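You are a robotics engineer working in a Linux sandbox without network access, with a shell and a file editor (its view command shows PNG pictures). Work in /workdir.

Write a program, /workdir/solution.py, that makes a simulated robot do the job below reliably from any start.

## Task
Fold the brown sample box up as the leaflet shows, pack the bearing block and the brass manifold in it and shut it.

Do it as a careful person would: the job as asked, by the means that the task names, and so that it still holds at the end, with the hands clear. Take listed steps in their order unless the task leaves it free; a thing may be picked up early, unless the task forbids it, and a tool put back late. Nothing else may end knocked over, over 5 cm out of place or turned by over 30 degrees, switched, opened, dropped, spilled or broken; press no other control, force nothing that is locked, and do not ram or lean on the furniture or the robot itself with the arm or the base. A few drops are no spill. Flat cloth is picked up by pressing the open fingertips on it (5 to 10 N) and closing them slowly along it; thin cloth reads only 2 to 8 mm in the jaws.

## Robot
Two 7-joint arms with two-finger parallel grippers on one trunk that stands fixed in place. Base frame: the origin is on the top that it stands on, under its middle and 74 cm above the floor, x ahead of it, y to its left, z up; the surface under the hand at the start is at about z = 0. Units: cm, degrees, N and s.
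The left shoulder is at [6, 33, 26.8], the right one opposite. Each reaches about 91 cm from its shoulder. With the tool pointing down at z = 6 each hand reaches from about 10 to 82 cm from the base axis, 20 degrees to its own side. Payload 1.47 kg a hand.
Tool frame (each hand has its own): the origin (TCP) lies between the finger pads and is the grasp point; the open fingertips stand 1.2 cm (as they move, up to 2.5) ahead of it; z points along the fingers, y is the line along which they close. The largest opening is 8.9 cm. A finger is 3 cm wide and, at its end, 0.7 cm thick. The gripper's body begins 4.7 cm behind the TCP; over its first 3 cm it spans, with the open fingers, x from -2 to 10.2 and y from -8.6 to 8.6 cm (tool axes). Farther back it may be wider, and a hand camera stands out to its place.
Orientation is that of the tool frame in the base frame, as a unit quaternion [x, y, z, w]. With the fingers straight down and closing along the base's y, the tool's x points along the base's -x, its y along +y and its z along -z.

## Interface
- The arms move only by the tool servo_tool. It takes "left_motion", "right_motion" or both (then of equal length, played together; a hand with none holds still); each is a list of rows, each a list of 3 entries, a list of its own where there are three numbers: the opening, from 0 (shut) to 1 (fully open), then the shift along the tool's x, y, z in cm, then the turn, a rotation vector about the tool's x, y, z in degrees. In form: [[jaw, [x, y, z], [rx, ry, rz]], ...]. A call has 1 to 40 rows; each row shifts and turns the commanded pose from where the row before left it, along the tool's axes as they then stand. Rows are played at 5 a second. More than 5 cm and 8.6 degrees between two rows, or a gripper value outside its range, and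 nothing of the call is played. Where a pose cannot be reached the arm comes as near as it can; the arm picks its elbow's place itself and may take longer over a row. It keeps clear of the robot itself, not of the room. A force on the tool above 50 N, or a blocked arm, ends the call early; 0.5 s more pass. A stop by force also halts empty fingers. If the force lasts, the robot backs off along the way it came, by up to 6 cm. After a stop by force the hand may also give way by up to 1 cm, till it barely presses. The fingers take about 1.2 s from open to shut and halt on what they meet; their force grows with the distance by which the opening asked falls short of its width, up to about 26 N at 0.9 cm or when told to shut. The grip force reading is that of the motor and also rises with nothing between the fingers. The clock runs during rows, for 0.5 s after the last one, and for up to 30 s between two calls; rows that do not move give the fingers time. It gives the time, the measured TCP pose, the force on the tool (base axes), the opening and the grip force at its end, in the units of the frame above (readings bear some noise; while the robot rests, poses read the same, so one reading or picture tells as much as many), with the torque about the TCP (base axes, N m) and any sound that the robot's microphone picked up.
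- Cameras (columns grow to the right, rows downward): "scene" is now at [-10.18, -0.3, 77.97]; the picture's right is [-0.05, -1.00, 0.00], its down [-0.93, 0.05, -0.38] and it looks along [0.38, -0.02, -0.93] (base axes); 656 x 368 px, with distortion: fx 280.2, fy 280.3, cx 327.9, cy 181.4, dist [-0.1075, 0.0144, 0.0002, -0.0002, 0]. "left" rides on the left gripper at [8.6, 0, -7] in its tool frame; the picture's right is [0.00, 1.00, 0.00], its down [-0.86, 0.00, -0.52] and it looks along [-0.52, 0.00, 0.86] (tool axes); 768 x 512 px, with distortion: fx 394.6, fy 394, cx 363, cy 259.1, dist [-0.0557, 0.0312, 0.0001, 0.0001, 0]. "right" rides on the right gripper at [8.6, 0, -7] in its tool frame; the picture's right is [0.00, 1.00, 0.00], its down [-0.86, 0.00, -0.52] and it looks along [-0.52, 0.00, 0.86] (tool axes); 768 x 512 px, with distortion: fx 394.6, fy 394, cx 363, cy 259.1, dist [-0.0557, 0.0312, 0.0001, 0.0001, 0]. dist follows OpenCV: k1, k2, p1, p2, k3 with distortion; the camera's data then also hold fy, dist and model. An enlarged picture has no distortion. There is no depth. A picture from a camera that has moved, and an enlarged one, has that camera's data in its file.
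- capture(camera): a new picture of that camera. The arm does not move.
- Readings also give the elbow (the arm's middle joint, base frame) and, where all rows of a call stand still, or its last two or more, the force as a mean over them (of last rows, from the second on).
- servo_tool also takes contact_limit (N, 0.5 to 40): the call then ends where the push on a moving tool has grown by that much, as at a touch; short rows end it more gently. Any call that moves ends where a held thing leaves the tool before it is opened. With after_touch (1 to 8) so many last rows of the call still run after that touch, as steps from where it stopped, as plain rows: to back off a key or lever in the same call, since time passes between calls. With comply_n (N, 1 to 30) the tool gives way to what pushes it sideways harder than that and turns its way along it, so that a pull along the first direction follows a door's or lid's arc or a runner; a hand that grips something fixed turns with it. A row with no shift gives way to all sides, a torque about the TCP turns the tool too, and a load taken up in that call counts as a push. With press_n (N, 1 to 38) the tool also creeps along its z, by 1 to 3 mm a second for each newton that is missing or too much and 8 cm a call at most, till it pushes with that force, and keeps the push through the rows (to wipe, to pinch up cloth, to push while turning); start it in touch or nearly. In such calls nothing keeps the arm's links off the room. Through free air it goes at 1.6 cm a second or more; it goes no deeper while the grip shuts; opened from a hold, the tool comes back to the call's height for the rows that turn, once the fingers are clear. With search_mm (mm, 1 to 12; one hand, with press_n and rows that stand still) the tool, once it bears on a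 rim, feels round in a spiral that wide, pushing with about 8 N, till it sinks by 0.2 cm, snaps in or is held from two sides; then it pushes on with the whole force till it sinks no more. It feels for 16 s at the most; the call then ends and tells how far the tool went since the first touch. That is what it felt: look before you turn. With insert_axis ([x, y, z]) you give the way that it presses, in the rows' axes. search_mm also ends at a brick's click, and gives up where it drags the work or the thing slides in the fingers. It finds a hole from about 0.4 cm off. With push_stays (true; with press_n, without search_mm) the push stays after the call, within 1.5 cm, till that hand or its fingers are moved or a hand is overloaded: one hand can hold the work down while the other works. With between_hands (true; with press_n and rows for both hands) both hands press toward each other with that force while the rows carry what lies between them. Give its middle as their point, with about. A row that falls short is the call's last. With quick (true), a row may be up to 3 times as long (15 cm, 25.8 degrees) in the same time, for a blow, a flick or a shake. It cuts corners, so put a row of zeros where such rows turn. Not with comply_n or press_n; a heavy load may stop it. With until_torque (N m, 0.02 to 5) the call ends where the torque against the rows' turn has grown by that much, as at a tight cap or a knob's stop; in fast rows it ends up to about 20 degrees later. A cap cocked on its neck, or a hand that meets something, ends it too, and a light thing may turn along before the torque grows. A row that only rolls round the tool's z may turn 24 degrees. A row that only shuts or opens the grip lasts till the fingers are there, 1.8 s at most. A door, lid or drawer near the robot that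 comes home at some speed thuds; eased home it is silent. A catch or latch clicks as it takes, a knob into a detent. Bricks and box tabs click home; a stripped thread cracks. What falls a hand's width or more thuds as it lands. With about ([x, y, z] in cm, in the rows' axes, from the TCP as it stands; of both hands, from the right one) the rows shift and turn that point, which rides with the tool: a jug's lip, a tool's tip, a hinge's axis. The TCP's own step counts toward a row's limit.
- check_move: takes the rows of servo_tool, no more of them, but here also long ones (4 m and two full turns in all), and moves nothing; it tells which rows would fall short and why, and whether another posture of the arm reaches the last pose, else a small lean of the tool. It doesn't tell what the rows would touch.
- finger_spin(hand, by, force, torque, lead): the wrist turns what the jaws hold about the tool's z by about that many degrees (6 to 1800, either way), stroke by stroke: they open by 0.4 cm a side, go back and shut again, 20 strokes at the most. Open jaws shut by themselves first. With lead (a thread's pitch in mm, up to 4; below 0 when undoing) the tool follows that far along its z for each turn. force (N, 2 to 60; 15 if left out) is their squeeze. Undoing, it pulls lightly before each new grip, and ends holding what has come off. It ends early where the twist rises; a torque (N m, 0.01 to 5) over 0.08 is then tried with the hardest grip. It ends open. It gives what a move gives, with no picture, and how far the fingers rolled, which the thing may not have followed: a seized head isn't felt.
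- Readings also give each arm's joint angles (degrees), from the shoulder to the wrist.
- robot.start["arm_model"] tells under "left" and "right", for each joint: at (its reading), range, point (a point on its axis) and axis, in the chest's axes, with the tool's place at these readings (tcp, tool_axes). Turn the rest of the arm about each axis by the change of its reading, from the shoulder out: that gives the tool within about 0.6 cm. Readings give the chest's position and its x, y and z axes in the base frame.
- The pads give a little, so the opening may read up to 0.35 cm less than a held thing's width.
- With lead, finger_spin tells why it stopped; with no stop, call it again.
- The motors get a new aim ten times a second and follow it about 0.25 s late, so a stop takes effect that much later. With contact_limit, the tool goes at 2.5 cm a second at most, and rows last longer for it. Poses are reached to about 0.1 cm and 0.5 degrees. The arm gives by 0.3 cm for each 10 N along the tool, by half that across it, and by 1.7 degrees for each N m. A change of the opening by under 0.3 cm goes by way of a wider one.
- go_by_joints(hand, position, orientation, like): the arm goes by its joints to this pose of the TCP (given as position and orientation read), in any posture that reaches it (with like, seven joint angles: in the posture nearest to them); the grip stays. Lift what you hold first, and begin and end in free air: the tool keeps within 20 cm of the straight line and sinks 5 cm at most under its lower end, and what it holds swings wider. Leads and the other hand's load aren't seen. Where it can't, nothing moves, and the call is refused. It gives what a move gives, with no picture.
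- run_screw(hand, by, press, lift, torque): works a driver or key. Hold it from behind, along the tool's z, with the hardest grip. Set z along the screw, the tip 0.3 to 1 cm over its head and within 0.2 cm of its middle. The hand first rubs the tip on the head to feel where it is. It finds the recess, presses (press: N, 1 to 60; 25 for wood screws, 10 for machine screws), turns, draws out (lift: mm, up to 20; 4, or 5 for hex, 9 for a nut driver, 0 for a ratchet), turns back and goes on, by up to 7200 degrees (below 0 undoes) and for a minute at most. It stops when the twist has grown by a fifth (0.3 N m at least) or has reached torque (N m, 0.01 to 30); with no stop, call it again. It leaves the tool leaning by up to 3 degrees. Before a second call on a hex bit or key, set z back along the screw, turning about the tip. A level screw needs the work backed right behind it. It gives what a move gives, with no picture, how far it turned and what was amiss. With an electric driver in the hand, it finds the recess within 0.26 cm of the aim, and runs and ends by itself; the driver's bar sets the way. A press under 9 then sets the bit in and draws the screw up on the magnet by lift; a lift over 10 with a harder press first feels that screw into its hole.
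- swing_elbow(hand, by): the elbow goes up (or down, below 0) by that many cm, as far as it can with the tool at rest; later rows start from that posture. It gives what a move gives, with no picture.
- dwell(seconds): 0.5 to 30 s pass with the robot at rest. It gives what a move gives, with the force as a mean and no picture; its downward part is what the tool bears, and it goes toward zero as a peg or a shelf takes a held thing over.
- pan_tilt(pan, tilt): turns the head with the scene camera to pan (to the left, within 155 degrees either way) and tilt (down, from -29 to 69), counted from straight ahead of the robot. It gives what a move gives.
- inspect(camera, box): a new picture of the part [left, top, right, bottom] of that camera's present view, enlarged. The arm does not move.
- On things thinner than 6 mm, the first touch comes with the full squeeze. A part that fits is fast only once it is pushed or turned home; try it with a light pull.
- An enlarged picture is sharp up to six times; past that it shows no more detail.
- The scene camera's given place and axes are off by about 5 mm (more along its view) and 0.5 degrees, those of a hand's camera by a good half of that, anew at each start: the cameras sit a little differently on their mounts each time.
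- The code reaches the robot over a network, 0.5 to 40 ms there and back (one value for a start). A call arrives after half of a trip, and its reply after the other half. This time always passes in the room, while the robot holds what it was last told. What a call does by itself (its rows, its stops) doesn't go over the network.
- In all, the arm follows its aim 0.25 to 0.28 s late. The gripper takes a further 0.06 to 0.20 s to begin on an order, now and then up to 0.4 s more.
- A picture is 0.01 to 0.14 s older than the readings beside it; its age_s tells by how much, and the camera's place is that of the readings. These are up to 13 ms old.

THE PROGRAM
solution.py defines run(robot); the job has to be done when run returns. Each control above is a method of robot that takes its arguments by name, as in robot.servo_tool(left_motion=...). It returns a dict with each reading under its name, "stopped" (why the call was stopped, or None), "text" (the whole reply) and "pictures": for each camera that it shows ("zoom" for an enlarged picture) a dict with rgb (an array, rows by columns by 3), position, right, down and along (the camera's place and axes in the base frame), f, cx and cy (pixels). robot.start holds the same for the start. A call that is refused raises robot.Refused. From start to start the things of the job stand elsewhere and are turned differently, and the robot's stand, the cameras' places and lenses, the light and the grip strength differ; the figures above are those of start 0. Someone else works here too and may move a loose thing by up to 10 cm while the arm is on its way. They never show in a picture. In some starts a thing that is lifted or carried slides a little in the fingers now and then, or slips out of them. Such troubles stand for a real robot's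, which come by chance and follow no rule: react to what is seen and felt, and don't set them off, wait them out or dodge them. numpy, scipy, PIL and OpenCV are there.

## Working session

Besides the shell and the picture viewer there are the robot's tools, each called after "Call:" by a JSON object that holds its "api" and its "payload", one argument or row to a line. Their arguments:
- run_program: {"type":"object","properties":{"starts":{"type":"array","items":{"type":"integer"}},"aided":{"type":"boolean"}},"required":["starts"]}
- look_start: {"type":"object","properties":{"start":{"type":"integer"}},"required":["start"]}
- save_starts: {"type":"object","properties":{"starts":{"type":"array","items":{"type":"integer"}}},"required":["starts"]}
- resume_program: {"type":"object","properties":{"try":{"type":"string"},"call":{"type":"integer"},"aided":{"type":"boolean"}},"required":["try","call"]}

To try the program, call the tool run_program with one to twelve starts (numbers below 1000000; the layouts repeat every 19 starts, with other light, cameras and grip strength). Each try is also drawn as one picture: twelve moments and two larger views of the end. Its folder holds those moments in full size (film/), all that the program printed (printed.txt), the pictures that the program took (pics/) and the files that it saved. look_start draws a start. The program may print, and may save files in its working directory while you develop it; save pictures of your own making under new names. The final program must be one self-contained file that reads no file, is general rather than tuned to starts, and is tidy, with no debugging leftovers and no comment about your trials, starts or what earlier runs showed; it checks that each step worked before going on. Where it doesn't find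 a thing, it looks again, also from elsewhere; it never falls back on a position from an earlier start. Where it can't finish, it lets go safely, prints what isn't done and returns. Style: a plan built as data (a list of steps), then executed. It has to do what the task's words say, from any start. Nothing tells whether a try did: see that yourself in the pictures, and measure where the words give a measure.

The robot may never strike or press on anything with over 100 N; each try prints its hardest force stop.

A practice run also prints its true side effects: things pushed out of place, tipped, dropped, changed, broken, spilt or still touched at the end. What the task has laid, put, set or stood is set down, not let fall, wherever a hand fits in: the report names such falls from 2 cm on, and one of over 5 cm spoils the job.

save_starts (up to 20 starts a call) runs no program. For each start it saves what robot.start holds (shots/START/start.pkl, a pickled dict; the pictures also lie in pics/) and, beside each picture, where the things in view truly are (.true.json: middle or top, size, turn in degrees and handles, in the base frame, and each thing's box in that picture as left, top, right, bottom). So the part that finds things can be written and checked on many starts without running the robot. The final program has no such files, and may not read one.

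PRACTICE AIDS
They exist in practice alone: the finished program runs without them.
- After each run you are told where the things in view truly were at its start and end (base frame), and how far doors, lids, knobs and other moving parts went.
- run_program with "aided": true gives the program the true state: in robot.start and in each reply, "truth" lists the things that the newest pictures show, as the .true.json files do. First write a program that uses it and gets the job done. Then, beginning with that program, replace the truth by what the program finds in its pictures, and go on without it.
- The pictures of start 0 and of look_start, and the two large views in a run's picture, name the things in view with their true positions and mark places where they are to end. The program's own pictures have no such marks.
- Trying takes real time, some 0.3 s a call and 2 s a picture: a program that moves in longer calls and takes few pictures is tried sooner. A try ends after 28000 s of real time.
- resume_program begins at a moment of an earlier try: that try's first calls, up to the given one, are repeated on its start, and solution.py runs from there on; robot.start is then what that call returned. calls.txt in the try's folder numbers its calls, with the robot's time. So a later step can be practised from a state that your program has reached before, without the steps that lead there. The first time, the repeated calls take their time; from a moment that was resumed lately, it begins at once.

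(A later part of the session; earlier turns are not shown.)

```bash
cd /workdir; ls; ls src dev; wc -l src/*.py; cat src/a_geom.py
```

```text
dev
pics
runs
shots
solution.py
src
start0
v
dev:
e1.py
e10.py
e11.py
e12.py
e13.py
e14.py
e15.py
e16.py
e17.py
e18.py
e19.py
e2.py
e20.py
e3.py
e4.py
e5.py
e6.py
e7.py
e8.py
e9.py
kin0.py
lib0.py
lib1.py
mk.sh
pr.sh
prim.py
prim2.py
sheet.py
survey_sheet.py
t.py
t2.py
t3.py
t4.py
tv1.py
tv2.py
vis.py
vlib.py

src:
a_geom.py
b_vision.py
c_arm.py
d_table.py
e_moves.py
x1.py
z_dev.py
  176 src/a_geom.py
  274 src/b_vision.py
  195 src/c_arm.py
  124 src/d_table.py
  226 src/e_moves.py
   12 src/x1.py
   30 src/z_dev.py
 1037 total
"""Folds the sample box as its leaflet shows, packs the bearing block and the manifold, and shuts it.

Units are cm, degrees and N. The box frame has its origin on the table under the middle of the box's
bottom, y toward the lid and x toward the side wall that is far from the robot while the box is folded.
The job is the list PLAN at the end of this file.
"""
import re
from collections import namedtuple
from itertools import product

import cv2
import numpy as np
from scipy.optimize import least_squares
from scipy.spatial import ConvexHull
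from scipy.spatial.transform import Rotation


class Trouble(Exception):
    """A step did not go as meant."""


# ---------------------------------------------------------------- geometry

X, Y, Z = np.eye(3)
OPEN = 8.89                      # widest opening of the jaws
TIP = np.array([0, 0, 2.45])     # end of the shut fingers, in the tool frame
FINGER_END = 0.65                # thickness of a finger at its end
CAMERA = np.array([8.6, 0, -7])  # a hand's camera, in the tool frame
CAMERA_PITCH = 31.1              # angle between that camera and the fingers

Pose = namedtuple('Pose', 'p R opening', defaults=[None])


def sind(a):
    return np.sin(np.radians(a))


def cosd(a):
    return np.cos(np.radians(a))


def wrap(a, period=360):
    return (a + period / 2) % period - period / 2


def unit(v):
    return np.asarray(v, float) / np.linalg.norm(v)


def heading(azimuth):
    return np.array([cosd(azimuth), sind(azimuth), 0])


def azimuth(v):
    return np.degrees(np.arctan2(v[1], v[0]))


def turn(axis, angle):
    return Rotation.from_rotvec(unit(axis) * np.radians(angle)).as_matrix()


def tool_axes(z, x):
    z = unit(z)
    x = unit(x - z * (x @ z))
    return np.column_stack([x, np.cross(z, x), z])


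def down(camera, lean=0, toward=0):
    """Fingers down, the camera on the side of one azimuth, the wrist leaning toward another."""
    return turn(heading(toward + 90), lean) @ tool_axes(-Z, heading(camera))


def finger_reach(opening):
    """How far the fingertips stand ahead of the TCP."""
    return np.sqrt(5.5 ** 2 - (0.49 * opening - 0.81) ** 2) - 3.0


def pad_end(R, side, opening):
    """In the tool frame, the end of the pad of the finger that lies toward side."""
    return np.array([0, np.sign(R[:, 1] @ side) * opening / 2, finger_reach(opening)])


def between(a, b, count):
    """Evenly spaced values after a, up to and with b."""
    return np.linspace(a, b, count + 1)[1:]


def raised(pose, height):
    return pose._replace(p=np.r_[pose.p[:2], max(height, pose.p[2])])


def backed(pose, distance):
    return pose._replace(p=pose.p - distance * pose.R[:, 2])


def divide(way, step, swivel):
    """The way after its first pose, as poses that lie no more than a step and a swivel apart."""
    last, poses = way[0], []
    for pose in way[1:]:
        opening = last.opening if pose.opening is None else pose.opening
        spin = Rotation.from_matrix(last.R.T @ pose.R).as_rotvec()
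        rows = max(np.linalg.norm(pose.p - last.p) / step, np.degrees(np.linalg.norm(spin)) / swivel)
        for part in between(0, 1, max(1, int(np.ceil(rows - 1e-6)))):
            R = last.R @ Rotation.from_rotvec(spin * part).as_matrix()
            poses.append(Pose(last.p + part * (pose.p - last.p), R, opening))
        last = poses[-1]
    return poses


def through(keys, count):
    """Rows of values that run evenly through the key rows, count of them from each to the next."""
    return [row for a, b in zip(keys, keys[1:]) for row in between(a, b, count)]


class Place(namedtuple('Place', 'x y yaw')):
    """A frame that lies on the table."""

    @property
    def origin(self):
        return np.array([self.x, self.y, 0.0])

    @property
    def axes(self):
        c, s = cosd(self.yaw), sind(self.yaw)
        return np.array([[c, -s, 0], [s, c, 0], [0, 0, 1]])

    def world(self, points):
        return np.asarray(points, float) @ self.axes.T + self.origin

    def local(self, points):
        return (np.asarray(points, float) - self.origin) @ self.axes

    def tool(self, point, R, tool_point=TIP, opening=None):
        """The pose that brings a point of the tool, turned as R, to a point of this frame."""
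        R = self.axes @ R
        return Pose(self.world(point) - R @ tool_point, R, opening)

    def toward(self, other, part):
        return Place(self.x + part * (other.x - self.x), self.y + part * (other.y - self.y),
                     self.yaw + part * wrap(other.yaw - self.yaw))

    def moved(self, x, y, yaw=0):
        return Place(*self.world((x, y, 0))[:2], self.yaw + yaw)

    def near(self, other, distance, angle):
        return self.distance(other) < distance and abs(wrap(self.yaw - other.yaw)) < angle

    def distance(self, other):
        return np.hypot(self.x - other.x, self.y - other.y)


BASE = Place(0, 0, 0)


def rectangle(x0, x1, y0, y1):
    return [(x0, y0), (x1, y0), (x1, y1), (x0, y1)]


def at_height(points, z):
    return np.array([(x, y, z) for x, y in points], float)


def footprint(corners, grid, margin=0.0):
    """Which points of the grid lie under these convex parts, or within a margin of them."""
    covered = np.zeros(grid.shape[:-1], bool)
    for part in corners:
        sides = ConvexHull(part[:, :2], qhull_options='QJ').equations
        covered |= (grid[..., :2] @ sides[:, :2].T + sides[:, 2]).max(axis=-1) < margin
    return covered


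def grid_of(x0, x1, y0, y1, pitch):
    x, y = np.meshgrid(np.arange(x0, x1, pitch), np.arange(y0, y1, pitch), indexing='ij')
    return np.dstack([x, y, 0 * x])
```

```bash
cd /workdir; cat src/b_vision.py
```

```text
# ---------------------------------------------------------------- the things

Panel = namedtuple('Panel', 'outline parent hinge out', defaults=[None, (0, 0), 0])


class Shape:
    """Flat convex panels of one colour. Each hinges on its parent and lies toward the azimuth out when flat."""

    def __init__(self, colour, panels, low, high, grain, period=360):
        self.colour, self.panels, self.grain, self.period = colour, panels, grain, period
        self.corners, self.rims, self.within, self.without = {}, {}, {}, {}
        for name, panel in panels.items():
            self.corners[name] = np.vstack([at_height(panel.outline, z) for z in (low, high)])
            ends = at_height(panel.outline, 0)
            rim = [(a + part * (b - a), unit(b - a)) for a, b in zip(ends, np.roll(ends, 1, axis=0))
                   for part in np.linspace(0, 1, int(np.linalg.norm(b - a) / (0.7 * grain)) + 2)[1:-1]]
            points, along = np.array(rim).transpose(1, 0, 2)
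            self.rims[name] = np.stack([points + low * Z, points + high * Z, points + low * Z + 0.1 * along], axis=1)
            outward = np.cross(along, Z)
            outward *= grain * np.sign(((points - ends.mean(axis=0)) * outward).sum(axis=1, keepdims=True))
            self.within[name] = np.vstack([points - outward + z * Z for z in (low, high)])
            self.without[name] = np.vstack([points + 1.3 * outward + z * Z for z in (low, high)])
        for name, points in self.without.items():
            self.without[name] = points[~footprint(self.corners.values(), points, grain / 2)]

    def posed(self, parts, place, angles):
        """Points given for each flat panel, where they lie with the hinges at these angles."""
        frames = {None: (place.axes, place.origin)}
        for name, panel in self.panels.items():
            R, shift = frames[panel.parent]
            if angles.get(name):
                hinge, swing = np.r_[panel.hinge, CARD / 2], turn(heading(panel.out - 90), angles[name])
                R, shift = R @ swing, shift + R @ (hinge - swing @ hinge)
            frames[name] = R, shift
        return [parts[name] @ frames[name][0].T + frames[name][1] for name in parts]


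class Thing:
    """A shape where it was last seen; home is where it was first found."""

    def __init__(self, name, shape, angles=(), place=None):
        self.name, self.shape, self.angles = name, shape, dict(angles)
        self.place = self.home = place

    def corners(self, place=None):
        return self.shape.posed(self.shape.corners, place or self.place, self.angles)

    def swept(self, to):
        """Points whose hull covers the thing on its straight way to a place."""
        return np.vstack([part for share in (0, 0.33, 0.67, 1) for part in self.corners(self.place.toward(to, share))])

    def rim(self, place=None, angles=None):
        return np.vstack(self.shape.posed(self.shape.rims, place or self.place, angles or self.angles))


def blank_panels():
    panels = {
        'bottom': Panel(rectangle(-8.65, 8.65, -8.15, 8.15), None, (0, 8.15), -90),
        'front': Panel(rectangle(-8.45, 8.45, -13.7, -8.15), 'bottom', (0, -8.15), -90),
        'strip': Panel(rectangle(-8.35, 8.35, -14.4, -13.7), 'front', (0, -13.7), -90),
        'inner': Panel([(-7.95, -19.6), (7.95, -19.6), (8.3, -14.4), (-8.3, -14.4)], 'strip', (0, -14.4), -90),
        'back': Panel(rectangle(-8.1, 8.1, 8.15, 13.7), None, (0, 8.15), 90),
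        'lid': Panel(rectangle(-8.2, 8.2, 13.7, 28.9), 'back', (0, 13.7), 90),
        'flap': Panel([(-7.55, 28.9), (7.55, 28.9), (6.4, 33.4), (-6.4, 33.4)], 'lid', (0, 28.9), 90)}
    ear = np.array([(8.8, 7.85), (13.75, 7.85), (13.75, 12), (12.75, 13.9), (8.8, 13.9)])
    wing = np.array([(8.2, 14.4), (10.2, 15.3), (11.9, 17.3), (12.65, 19.5), (12.65, 26.4), (8.2, 28.1)])
    for side, s in (('far', 1), ('near', -1)):
        panels[f'{side} wall'] = Panel(rectangle(8.65 * s, 13.9 * s, -8.1, 8.1), 'bottom', (8.65 * s, 0), 90 - 90 * s)
        panels[f'{side} wing'] = Panel(wing * (s, 1), 'lid', (8.2 * s, 0), 90 - 90 * s)
        for end, e in (('back', 1), ('front', -1)):
            panels[f'{side} {end} ear'] = Panel(ear * (s, e), f'{side} wall', (0, 7.85 * e), 90 * e)
    return panels


def brick(colour, length, width, low, high, grain=0.5):
    return Shape(colour, {'body': Panel(rectangle(-length / 2, length / 2, -width / 2, width / 2))}, low, high, grain, 180)


CARD = 0.3
AGREED = 0.7                     # share of a silhouette that has to agree with the views
BLANK = Shape('card', blank_panels(), 0, CARD, 1.1)
BLOCK = brick('pale', 8.4, 4.4, 0, 1.7)
MANIFOLD = brick('pale', 6.0, 3.2, 0, 1.7)
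STAPLER = brick('red', 14.6, 3.4, 3.4, 5.2)
RAIL = brick('blue', 1.0, 100, 0, 8, 1.0)
LEAFLET = Shape('pale', {'foot': Panel(rectangle(-9.5, 9.7, -21, 21)),
                         'board': Panel(rectangle(-9.5, 21, -21, 21), 'foot', (-9.5, 0))}, 0, CARD, 1.4)
POST = brick('pale', 10, 9, 0, 70, 5)
FOOT = Shape('pale', {'body': Panel([7 * heading(azimuth)[:2] for azimuth in range(0, 360, 45)])}, 0, 20, 3)


# ---------------------------------------------------------------- seeing

def ramp(value, zero, one):
    return np.clip((value - zero) / (one - zero), 0, 1)


def sample(image, pixels):
    u, v = (np.float32(np.atleast_2d(pixels[..., i])) for i in (0, 1))
    return cv2.remap(image, u, v, cv2.INTER_LINEAR).reshape(pixels.shape[:-1])


class Camera:
    """What is learnt of a camera: the table's tint in it, and how it sits on its mount (shift and turn)."""

    def __init__(self, name):
        self.name, self.tint, self.mount = name, None, np.zeros(6)
        self.trust = 0.2 if name == 'scene' else 1.0


class View:
    """One picture. For each colour, its score is 1 where that shows, -1 on its background and 0 where neither does."""

    def __init__(self, camera, picture):
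        self.camera, self.position = camera, np.array(picture['position'])
        self.axes = np.column_stack([picture['right'], picture['down'], picture['along']])
        self.focal, self.centre = np.array([picture['f'], picture['fy']]), np.array([picture['cx'], picture['cy']])
        self.distortion = picture['dist'][:2]
        rgb = cv2.GaussianBlur(np.float32(picture['rgb']), (0, 0), 0.7)
        logs, light = np.log(rgb + 4), rgb[..., 1]
        tints = logs[..., ::2] - logs[..., 1:2]
        if camera.tint is None:
            pixels = self.project(grid_of(10, 45, -25, 35, 1))
            seen = np.dstack([sample(tints[..., i].copy(), pixels) for i in (0, 1)])
            camera.tint = np.median(seen[np.abs(seen[..., 0] + 0.32) < 0.12], axis=0)
        red, blue = np.float32(tints - camera.tint).transpose(2, 0, 1)
        lit = ramp(rgb.max(axis=2), 35, 50)
        ground = lit * ramp(np.hypot(np.maximum(red, 0), blue), 0.13, 0.05)
        table = ground * ramp(red, -0.14, -0.08)
        brownish = lit * ramp(np.abs(blue + 0.55 * np.maximum(red, 0) + 0.03), 0.16, 0.11) * ramp(light, 240, 220)
        glare = ramp(light / (np.vdot(light, table) + 1e4) * (table.sum() + 70), 1.5, 1.7)
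        crimson = lit * ramp(red, 0.5, 0.7) * ramp(blue, -0.3, -0.2)
        steel = lit * ramp(blue - 0.7 * red, 0.06, 0.12) * ramp(blue, 0.05, 0.1)
        others = np.maximum.reduce([ground, brownish * (1 - glare), crimson, steel])
        self.scores = {'card': brownish * (2 * ramp(red, 0.05, 0.29) - 1), 'red': 2 * crimson - 1, 'blue': steel - ground,
                       'pale': ramp(light, 45, 70) * (1 - others) - others, 'table': table}

    def project(self, points, mount=None):
        mount = self.camera.mount if mount is None else mount
        local = (points - self.position) @ (self.axes @ Rotation.from_rotvec(np.radians(mount[3:])).as_matrix()) - mount[:3]
        flat = np.clip(local[..., :2] / np.maximum(local[..., 2:], 0.5), -4, 4)
        radius = np.minimum((flat ** 2).sum(axis=-1, keepdims=True), 2.5)
        return flat * (1 + radius * (self.distortion[0] + radius * self.distortion[1])) * self.focal + self.centre

    def cover(self, rims):
        """Which pixels these panels would fill."""
        mask = np.zeros(self.scores['card'].shape, np.float32)
        for rim in rims:
            cv2.fillConvexPoly(mask, cv2.convexHull(np.int32(16 * self.project(rim.reshape(-1, 3)))), 1, shift=4)
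        return mask

    def silhouette(self, thing, angles=None):
        shape, angles = thing.shape, angles or thing.angles
        rims = shape.posed(shape.rims, thing.place, angles)
        corners = shape.posed(shape.corners, thing.place, angles)
        return self.cover(np.vstack([rim[:, :2].reshape(-1, 3), ends]) for rim, ends in zip(rims, corners))

    def edges(self, thing, reach):
        """For the points of the thing's rim that lie on its silhouette, the edge found within reach of each."""
        rim, mask = thing.rim(), self.silhouette(thing)
        low, high, ahead = self.project(rim).transpose(1, 0, 2)
        normal = (ahead - low)[:, ::-1] * (1, -1)
        normal /= np.linalg.norm(normal, axis=1, keepdims=True) + 1e-9
        middle, spare = (low + high) / 2, np.abs(((high - low) * normal).sum(axis=1, keepdims=True)) / 2 + 2
        outward = sample(mask, middle - spare * normal) - sample(mask, middle + spare * normal)
        normal *= np.sign(outward)[:, None]
        face = np.int32(((high - low) * normal).sum(axis=1) > 0)
        pixel = np.where(face[:, None], high, low)
        inside = ((pixel > 6) & (pixel < np.array(mask.shape[::-1]) - 6)).all(axis=1)
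        index = np.flatnonzero((np.abs(outward) > 0.9) & inside)
        if len(index) == 0:
            return Edges(index, index, np.zeros((0, 2)), np.zeros((0, 2)), np.zeros(0), 0, 0)
        face, pixel, normal = face[index], pixel[index], normal[index]
        size = (rim[index, 0] - self.position) @ self.axes[:, 2] / self.focal[0]
        span = int(np.clip(reach / np.median(size), 2, 50))
        steps = np.arange(-span - 3, span + 4)
        profile = sample(self.scores[thing.shape.colour], pixel[:, None] + steps[:, None] * normal[:, None])
        window = np.lib.stride_tricks.sliding_window_view(profile, 7, axis=1)
        step = window[..., :2].mean(axis=2) - window[..., 5:].mean(axis=2)
        best = (step - 0.4 * np.abs(steps[3:-3]) / span).argmax(axis=1)
        rows = np.arange(len(index))
        offset = best - span + window[rows, best, 1:6].sum(axis=1) / 2
        found = step[rows, best] > 1.3
        right = found & (np.abs(offset) * size < 0.25 + size)
        wrong = ~right & ((profile[:, 0] < -0.5) | (profile[:, -1] > 0.5))
        return Edges(index[found], face[found], (pixel + offset[:, None] * normal)[found], normal[found],
                     size[found], right.sum(), wrong.sum())


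Edges = namedtuple('Edges', 'index face pixel normal size right wrong')


def fit(thing, views, hinges=(), cameras=(), reaches=(1.5, 0.8, 0.4)):
    """Lays the thing's silhouette on the edges in the views by its place, these hinges and these cameras' mounts.

    Returns the share of the silhouette that agrees with the views, 0 if too little of it shows.
    """
    def unpack(values):
        mounts = dict(zip(cameras, values[3 + len(hinges):].reshape(-1, 6)))
        return Place(*values[:3]), {**thing.angles, **dict(zip(hinges, values[3:]))}, mounts

    def misses(values):
        place, angles, mounts = unpack(values)
        rim = thing.rim(place, angles)
        return np.concatenate([(values - prior) * stiffness] + [
            ((view.project(rim[e.index, e.face], mounts.get(view.camera)) - e.pixel) * e.normal).sum(axis=1)
            * e.size * view.camera.trust for view, e in zip(views, edges)])

    values = np.concatenate([thing.place, [thing.angles.get(name, 0) for name in hinges]] + [c.mount for c in cameras])
    stiffness = np.r_[0.05, 0.05, 0.02, np.full(len(hinges), 0.004), np.full(6 * len(cameras), 0.3)]
    prior = np.r_[values[:3 + len(hinges)], np.zeros(6 * len(cameras))]
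    for reach in reaches:
        edges = [view.edges(thing, reach) for view in views]
        values = least_squares(misses, values, loss='soft_l1', f_scale=0.08, x_scale=0.05 / np.minimum(stiffness, 0.05), max_nfev=6).x
        thing.place, thing.angles, mounts = unpack(values)
        for camera, mount in mounts.items():
            camera.mount = mount
    edges = [view.edges(thing, 0.4) for view in views]
    right, wrong = (sum(getattr(e, count) * view.camera.trust for view, e in zip(views, edges)) for count in ('right', 'wrong'))
    return right / (right + wrong) if sum(e.right for e in edges) >= min(30, 0.4 * len(thing.rim())) else 0


def guess_hinge(thing, views, hinge, angles):
    """Sets the hinge to that of the angles at which the silhouette covers the thing's colour best."""
    def cover(angle):
        return sum(np.vdot(view.silhouette(thing, {**thing.angles, hinge: angle}), view.scores[thing.shape.colour])
                   for view in views) - 2 * abs(angle - thing.angles.get(hinge, 0))
    thing.angles[hinge] = max(angles, key=cover)


def search(thing, views, area, yaws, hidden=()):
    """The likeliest places in the area (x0, x1, y0, y1): a view shows the thing's colour there and its background around."""
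    shape = thing.shape
    body, ring = (np.vstack(shape.posed(points, BASE, thing.angles)) for points in (shape.within, shape.without))
    pick = np.random.default_rng(0).permutation
    body, ring = pick(body)[:80], pick(ring)[:80]
    points, weights = np.vstack([body, ring]), np.r_[np.full(len(body), 1 / len(body)), np.full(len(ring), -1 / len(ring))]
    levels, pitch = np.round(points[:, 2].clip(0) / 0.85) * 0.85, shape.grain
    pad = int(np.linalg.norm(points, axis=1).max() / pitch) + 2
    grid = grid_of(area[0] - pad * pitch, area[1] + pad * pitch, area[2] - pad * pitch, area[3] + pad * pitch, pitch)
    rows, columns = np.array(grid.shape[:2]) - 2 * pad
    found = []
    for view in views:
        score = view.scores[shape.colour].copy()
        for other in hidden:
            score[cv2.dilate(view.silhouette(other), np.ones((5, 5))) > 0] = 0
        plans = {z: sample(score, view.project(grid + z * Z)) for z in set(levels)}
        for yaw in yaws:
            total = np.zeros((rows, columns), np.float32)
            cells = np.int32(np.round(Place(0, 0, yaw).world(points)[:, :2] / pitch)) + pad
            for (i, j), z, weight in zip(cells, levels, np.float32(weights)):
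                total += weight * plans[z][i:i + rows, j:j + columns]
            i, j = np.unravel_index(total.argmax(), total.shape)
            found.append((total[i, j] + 0.2 * view.camera.trust, Place(*grid[i + pad, j + pad, :2], yaw), view))
    best = []
    for score, place, view in sorted(found, key=lambda entry: -entry[0]):
        if score > 0.6 and not any(view is seen_in and place.near(other, 3, 20) for _, other, seen_in in best):
            best.append((score, place, view))
    return best[:5]


def find(thing, views, area, yaws, hidden=(), hinges=()):
    """Searches for the thing and fits it. Returns whether it was found; if not, it stays where it was."""
    yaw, angles, fits = (thing.place or BASE).yaw, thing.angles, [(0, thing.place, thing.angles)]
    for score, place, view in search(thing, views, area, yaws, hidden):
        thing.place, thing.angles = place._replace(yaw=yaw + wrap(place.yaw - yaw, thing.shape.period)), angles
        share = fit(thing, [view], hinges, reaches=thing.shape.grain * np.array([2.5, 2, 1.5, 0.8]))
        if share > AGREED:
            fits.append((share + score / 2, thing.place, thing.angles))
            thing.share = getattr(thing, 'share', []) + [(round(share, 2), round(float(score), 2), view.camera.name[0], np.round(thing.place))]  #D
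    merit, thing.place, thing.angles = max(fits, key=lambda entry: entry[0])
    return merit > 0
```

```bash
cd /workdir; cat src/c_arm.py
```

```text
# ---------------------------------------------------------------- arms

class Linkage:
    """The joints of one arm, to tell beforehand where it reaches and what it would touch."""

    def __init__(self, model, chest):
        self.zero = np.array(model['at'])
        self.low, self.high = np.array(model['range']).T + [[3], [-3]]
        self.points = np.array(model['point']) + chest
        self.axes = np.array([unit(axis) for axis in model['axis']])
        self.tcp = np.array(model['tcp']) + chest
        self.tool = Rotation.from_matrix(np.array(model['tool_axes']).T).as_matrix()
        self.foot = self.points[0] * [1, 1, 0]

    def forward(self, joints):
        """The tool's pose, and a point and the direction of each joint's axis."""
        turns = Rotation.from_rotvec(self.axes * np.radians(joints - self.zero)[:, None]).as_matrix()
        R, shift, points, axes = np.eye(3), np.zeros(3), np.empty((7, 3)), np.empty((7, 3))
        for i in range(7):
            points[i], axes[i] = R @ self.points[i] + shift, R @ self.axes[i]
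            R = R @ turns[i]
            shift = points[i] - R @ self.points[i]
        return Pose(R @ self.tcp + shift, R @ self.tool), points, axes

    def solve(self, pose, joints):
        """Joint angles near the given ones that reach the pose, or None."""
        for _ in range(30):
            now, points, axes = self.forward(joints)
            miss = np.r_[pose.p - now.p, 20 * Rotation.from_matrix(pose.R @ now.R.T).as_rotvec()]
            if np.linalg.norm(miss) < 0.05:
                return joints
            jacobian = np.vstack([np.cross(axes, now.p - points).T, 20 * axes.T])
            step = np.degrees(jacobian.T @ np.linalg.solve(jacobian @ jacobian.T + 2 * np.eye(6), miss))
            joints = np.clip(joints + step * min(1, 25 / np.abs(step).max()), self.low, self.high)
        return None

    def posture(self, pose):
        """Joint angles that reach the pose with the elbow up, or None."""
        bearing = azimuth(pose.p - 24.7 * pose.R[:, 2] - self.foot)
        seed = np.array([self.axes[0][2] * bearing, -10, 0, 120, 0, 70, 0])
        found = [self.solve(pose, seed + np.r_[np.zeros(6), roll]) for roll in (-120, 0, 120)]
        found = [joints for joints in found if joints is not None and abs(joints[2]) < 35]
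        return min(found, key=lambda joints: np.abs(joints - seed)[:6].sum(), default=None)

    def follow(self, poses, joints):
        """The joint angles all along the poses, starting from these, or None where one is out of reach."""
        along = []
        for pose in poses:
            joints = None if joints is None else self.solve(pose, joints)
            if joints is None or abs(joints[2]) > 50:
                return None
            along.append(joints)
        return along

    def balls(self, joints, opening):
        """Balls (x, y, z, radius) that cover the hand and the forearm."""
        pose, points, _ = self.forward(joints)
        hand = [(-3.3, 0, -10, 2.6), (5, 0, -9, 2.5), (9, 0, -8.2, 2.8)]
        hand += [(0, 0, z, 4.7) for z in (-16, -21, -25)]
        for side in (-1, 1):
            hand += [(x, side * (opening / 2 + 0.5), z, 0.8) for x in (-0.8, 0.8) for z in (1.3, -0.5)]
            hand += [(0, side * (3.4 + 0.4 * opening), -4.7, 1.7), (0, side * 2.2, -7.5, 3), (0, side * 2.2, -11.5, 3.2)]
        hand = np.array(hand)
        hand[:, :3] = hand[:, :3] @ pose.R.T + pose.p
        forearm = np.linspace(points[5], points[3], 6)[:4]
        return np.vstack([hand, np.c_[forearm, np.full(4, 5.0)]])


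class Rig:
    """The robot and its newest readings."""

    def __init__(self, robot):
        self.robot = robot
        self.readings = robot.start
        self.heard = ''
        self.left, self.right = self.hands = Hand(self, 'left'), Hand(self, 'right')

    def call(self, control, **arguments):
        try:
            self.readings = getattr(self.robot, control)(**arguments)
        except self.robot.Refused as refusal:
            raise Trouble(f'{control} was refused: {refusal}')
        self.heard += self.readings.get('heard') or ''
        note(self.readings)  #D
        if self.readings['stopped']:
            for hand in self.hands:
                hand.take_aim_from_readings()
        return self.readings['stopped']

    def play(self, ways, step=4.5, swivel=8.0, rest=0, carrying=False, **options):
        """Moves the hands together along their ways. Returns whether a touch ended that early."""
        ways = {hand: divide([hand.aim, *way], step, swivel) for hand, way in ways.items()}
        count = max(len(way) for way in ways.values()) + rest
        for hand, way in ways.items():
            way += (way[-1:] or [hand.aim]) * (count - len(way))
        while any(ways.values()):
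            aims = {hand: [hand.aim] for hand in self.hands}
            rows = {f'{hand.name}_motion': [hand.row_to(pose) for pose in way[:40]] for hand, way in ways.items()}
            stopped = self.call('servo_tool', **rows, **options)
            if 'out of reach' in self.readings['text']:
                for hand in ways:
                    hand.take_aim_from_readings()
                raise Trouble('a pose was out of reach')
            if stopped and 'left the tool' in stopped:
                if carrying:
                    raise Trouble('what was held slipped from the fingers')
                row = re.search(r'row (\d+)', self.readings['text'])
                aims.update({hand: way[int(row.group(1)) if row else 1:] or way[-1:] for hand, way in ways.items()})
                return self.play(aims, step + 0.1, swivel + 0.1, **options)
            if stopped and 'contact_limit' in options:
                return True
            if stopped:
                raise Trouble(stopped)
            ways = {hand: way[40:] for hand, way in ways.items()}
        return False


class Hand:
    """One arm with its gripper; aim is the pose that it was last told."""

    def __init__(self, rig, name):
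        self.rig, self.name = rig, name
        self.side = 1 if name == 'left' else -1
        self.arm = Linkage(rig.readings['arm_model'][name], np.array(rig.readings['chest position']))
        self.aim = self.pose._replace(opening=min(OPEN, self.width))
        self.pressing = None

    def reading(self, what):
        return np.array(self.rig.readings[f'{self.name}_{what}'], float)

    @property
    def pose(self):
        return Pose(self.reading('position'), Rotation.from_quat(self.reading('orientation')).as_matrix())

    @property
    def width(self):
        return float(self.reading('gripper_width'))

    @property
    def force(self):
        return self.reading('mean force' if f'{self.name}_mean force' in self.rig.readings else 'contact_force')

    def at(self, tool_point):
        return self.pose.p + self.pose.R @ tool_point

    def take_aim_from_readings(self):
        self.aim = self.pose._replace(opening=self.aim.opening)

    def row_to(self, pose):
        last, self.aim = self.aim, pose
        return [float(np.clip(pose.opening / OPEN, 0, 1)), (last.R.T @ (pose.p - last.p)).tolist(),
                np.degrees(Rotation.from_matrix(last.R.T @ pose.R).as_rotvec()).tolist()]

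    def move(self, *way, **options):
        return self.rig.play({self: way}, **options)

    def shift(self, by, **options):
        return self.move(self.aim._replace(p=self.aim.p + by), **options)

    def grip(self, opening):
        self.move(self.aim._replace(opening=opening))
        if opening > self.width + 0.5:
            self.move(rest=4)

    def travel(self, pose, height=37):
        """Goes to a pose in free air by way of a height that clears what stands on the table."""
        risen, above = raised(self.aim, height), raised(pose, height)
        joints = self.reading('joint angles')
        if abs(joints[2]) < 30 and self.arm.follow(divide([self.aim, risen, above, pose], 8, 20), joints):
            self.move(risen, above, pose)
            return
        joints = self.arm.posture(above)
        if joints is None:
            raise Trouble(f'the {self.name} arm does not reach {pose.p.round()}')
        self.move(risen)
        stopped = self.rig.call('go_by_joints', hand=self.name, position=above.p.tolist(),
                                orientation=Rotation.from_matrix(above.R).as_quat().tolist(), like=joints.tolist())
        if stopped:
            raise Trouble(stopped)
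        self.take_aim_from_readings()
        self.move(pose)

    def bear_down(self, newtons):
        """Presses straight down, without pushing sideways, on what the fingertips touch."""
        for _ in range(7):
            miss = newtons * Z - self.force
            if abs(miss[2]) < 2 and np.hypot(*miss[:2]) < 2:
                return
            self.shift(-miss * [0.045, 0.045, 0.027], step=0.3, rest=3)
            if self.force[2] < 2:
                break
        if self.force[2] < 0.7 * newtons:
            raise Trouble(f'the {self.name} hand found nothing to press on')
```

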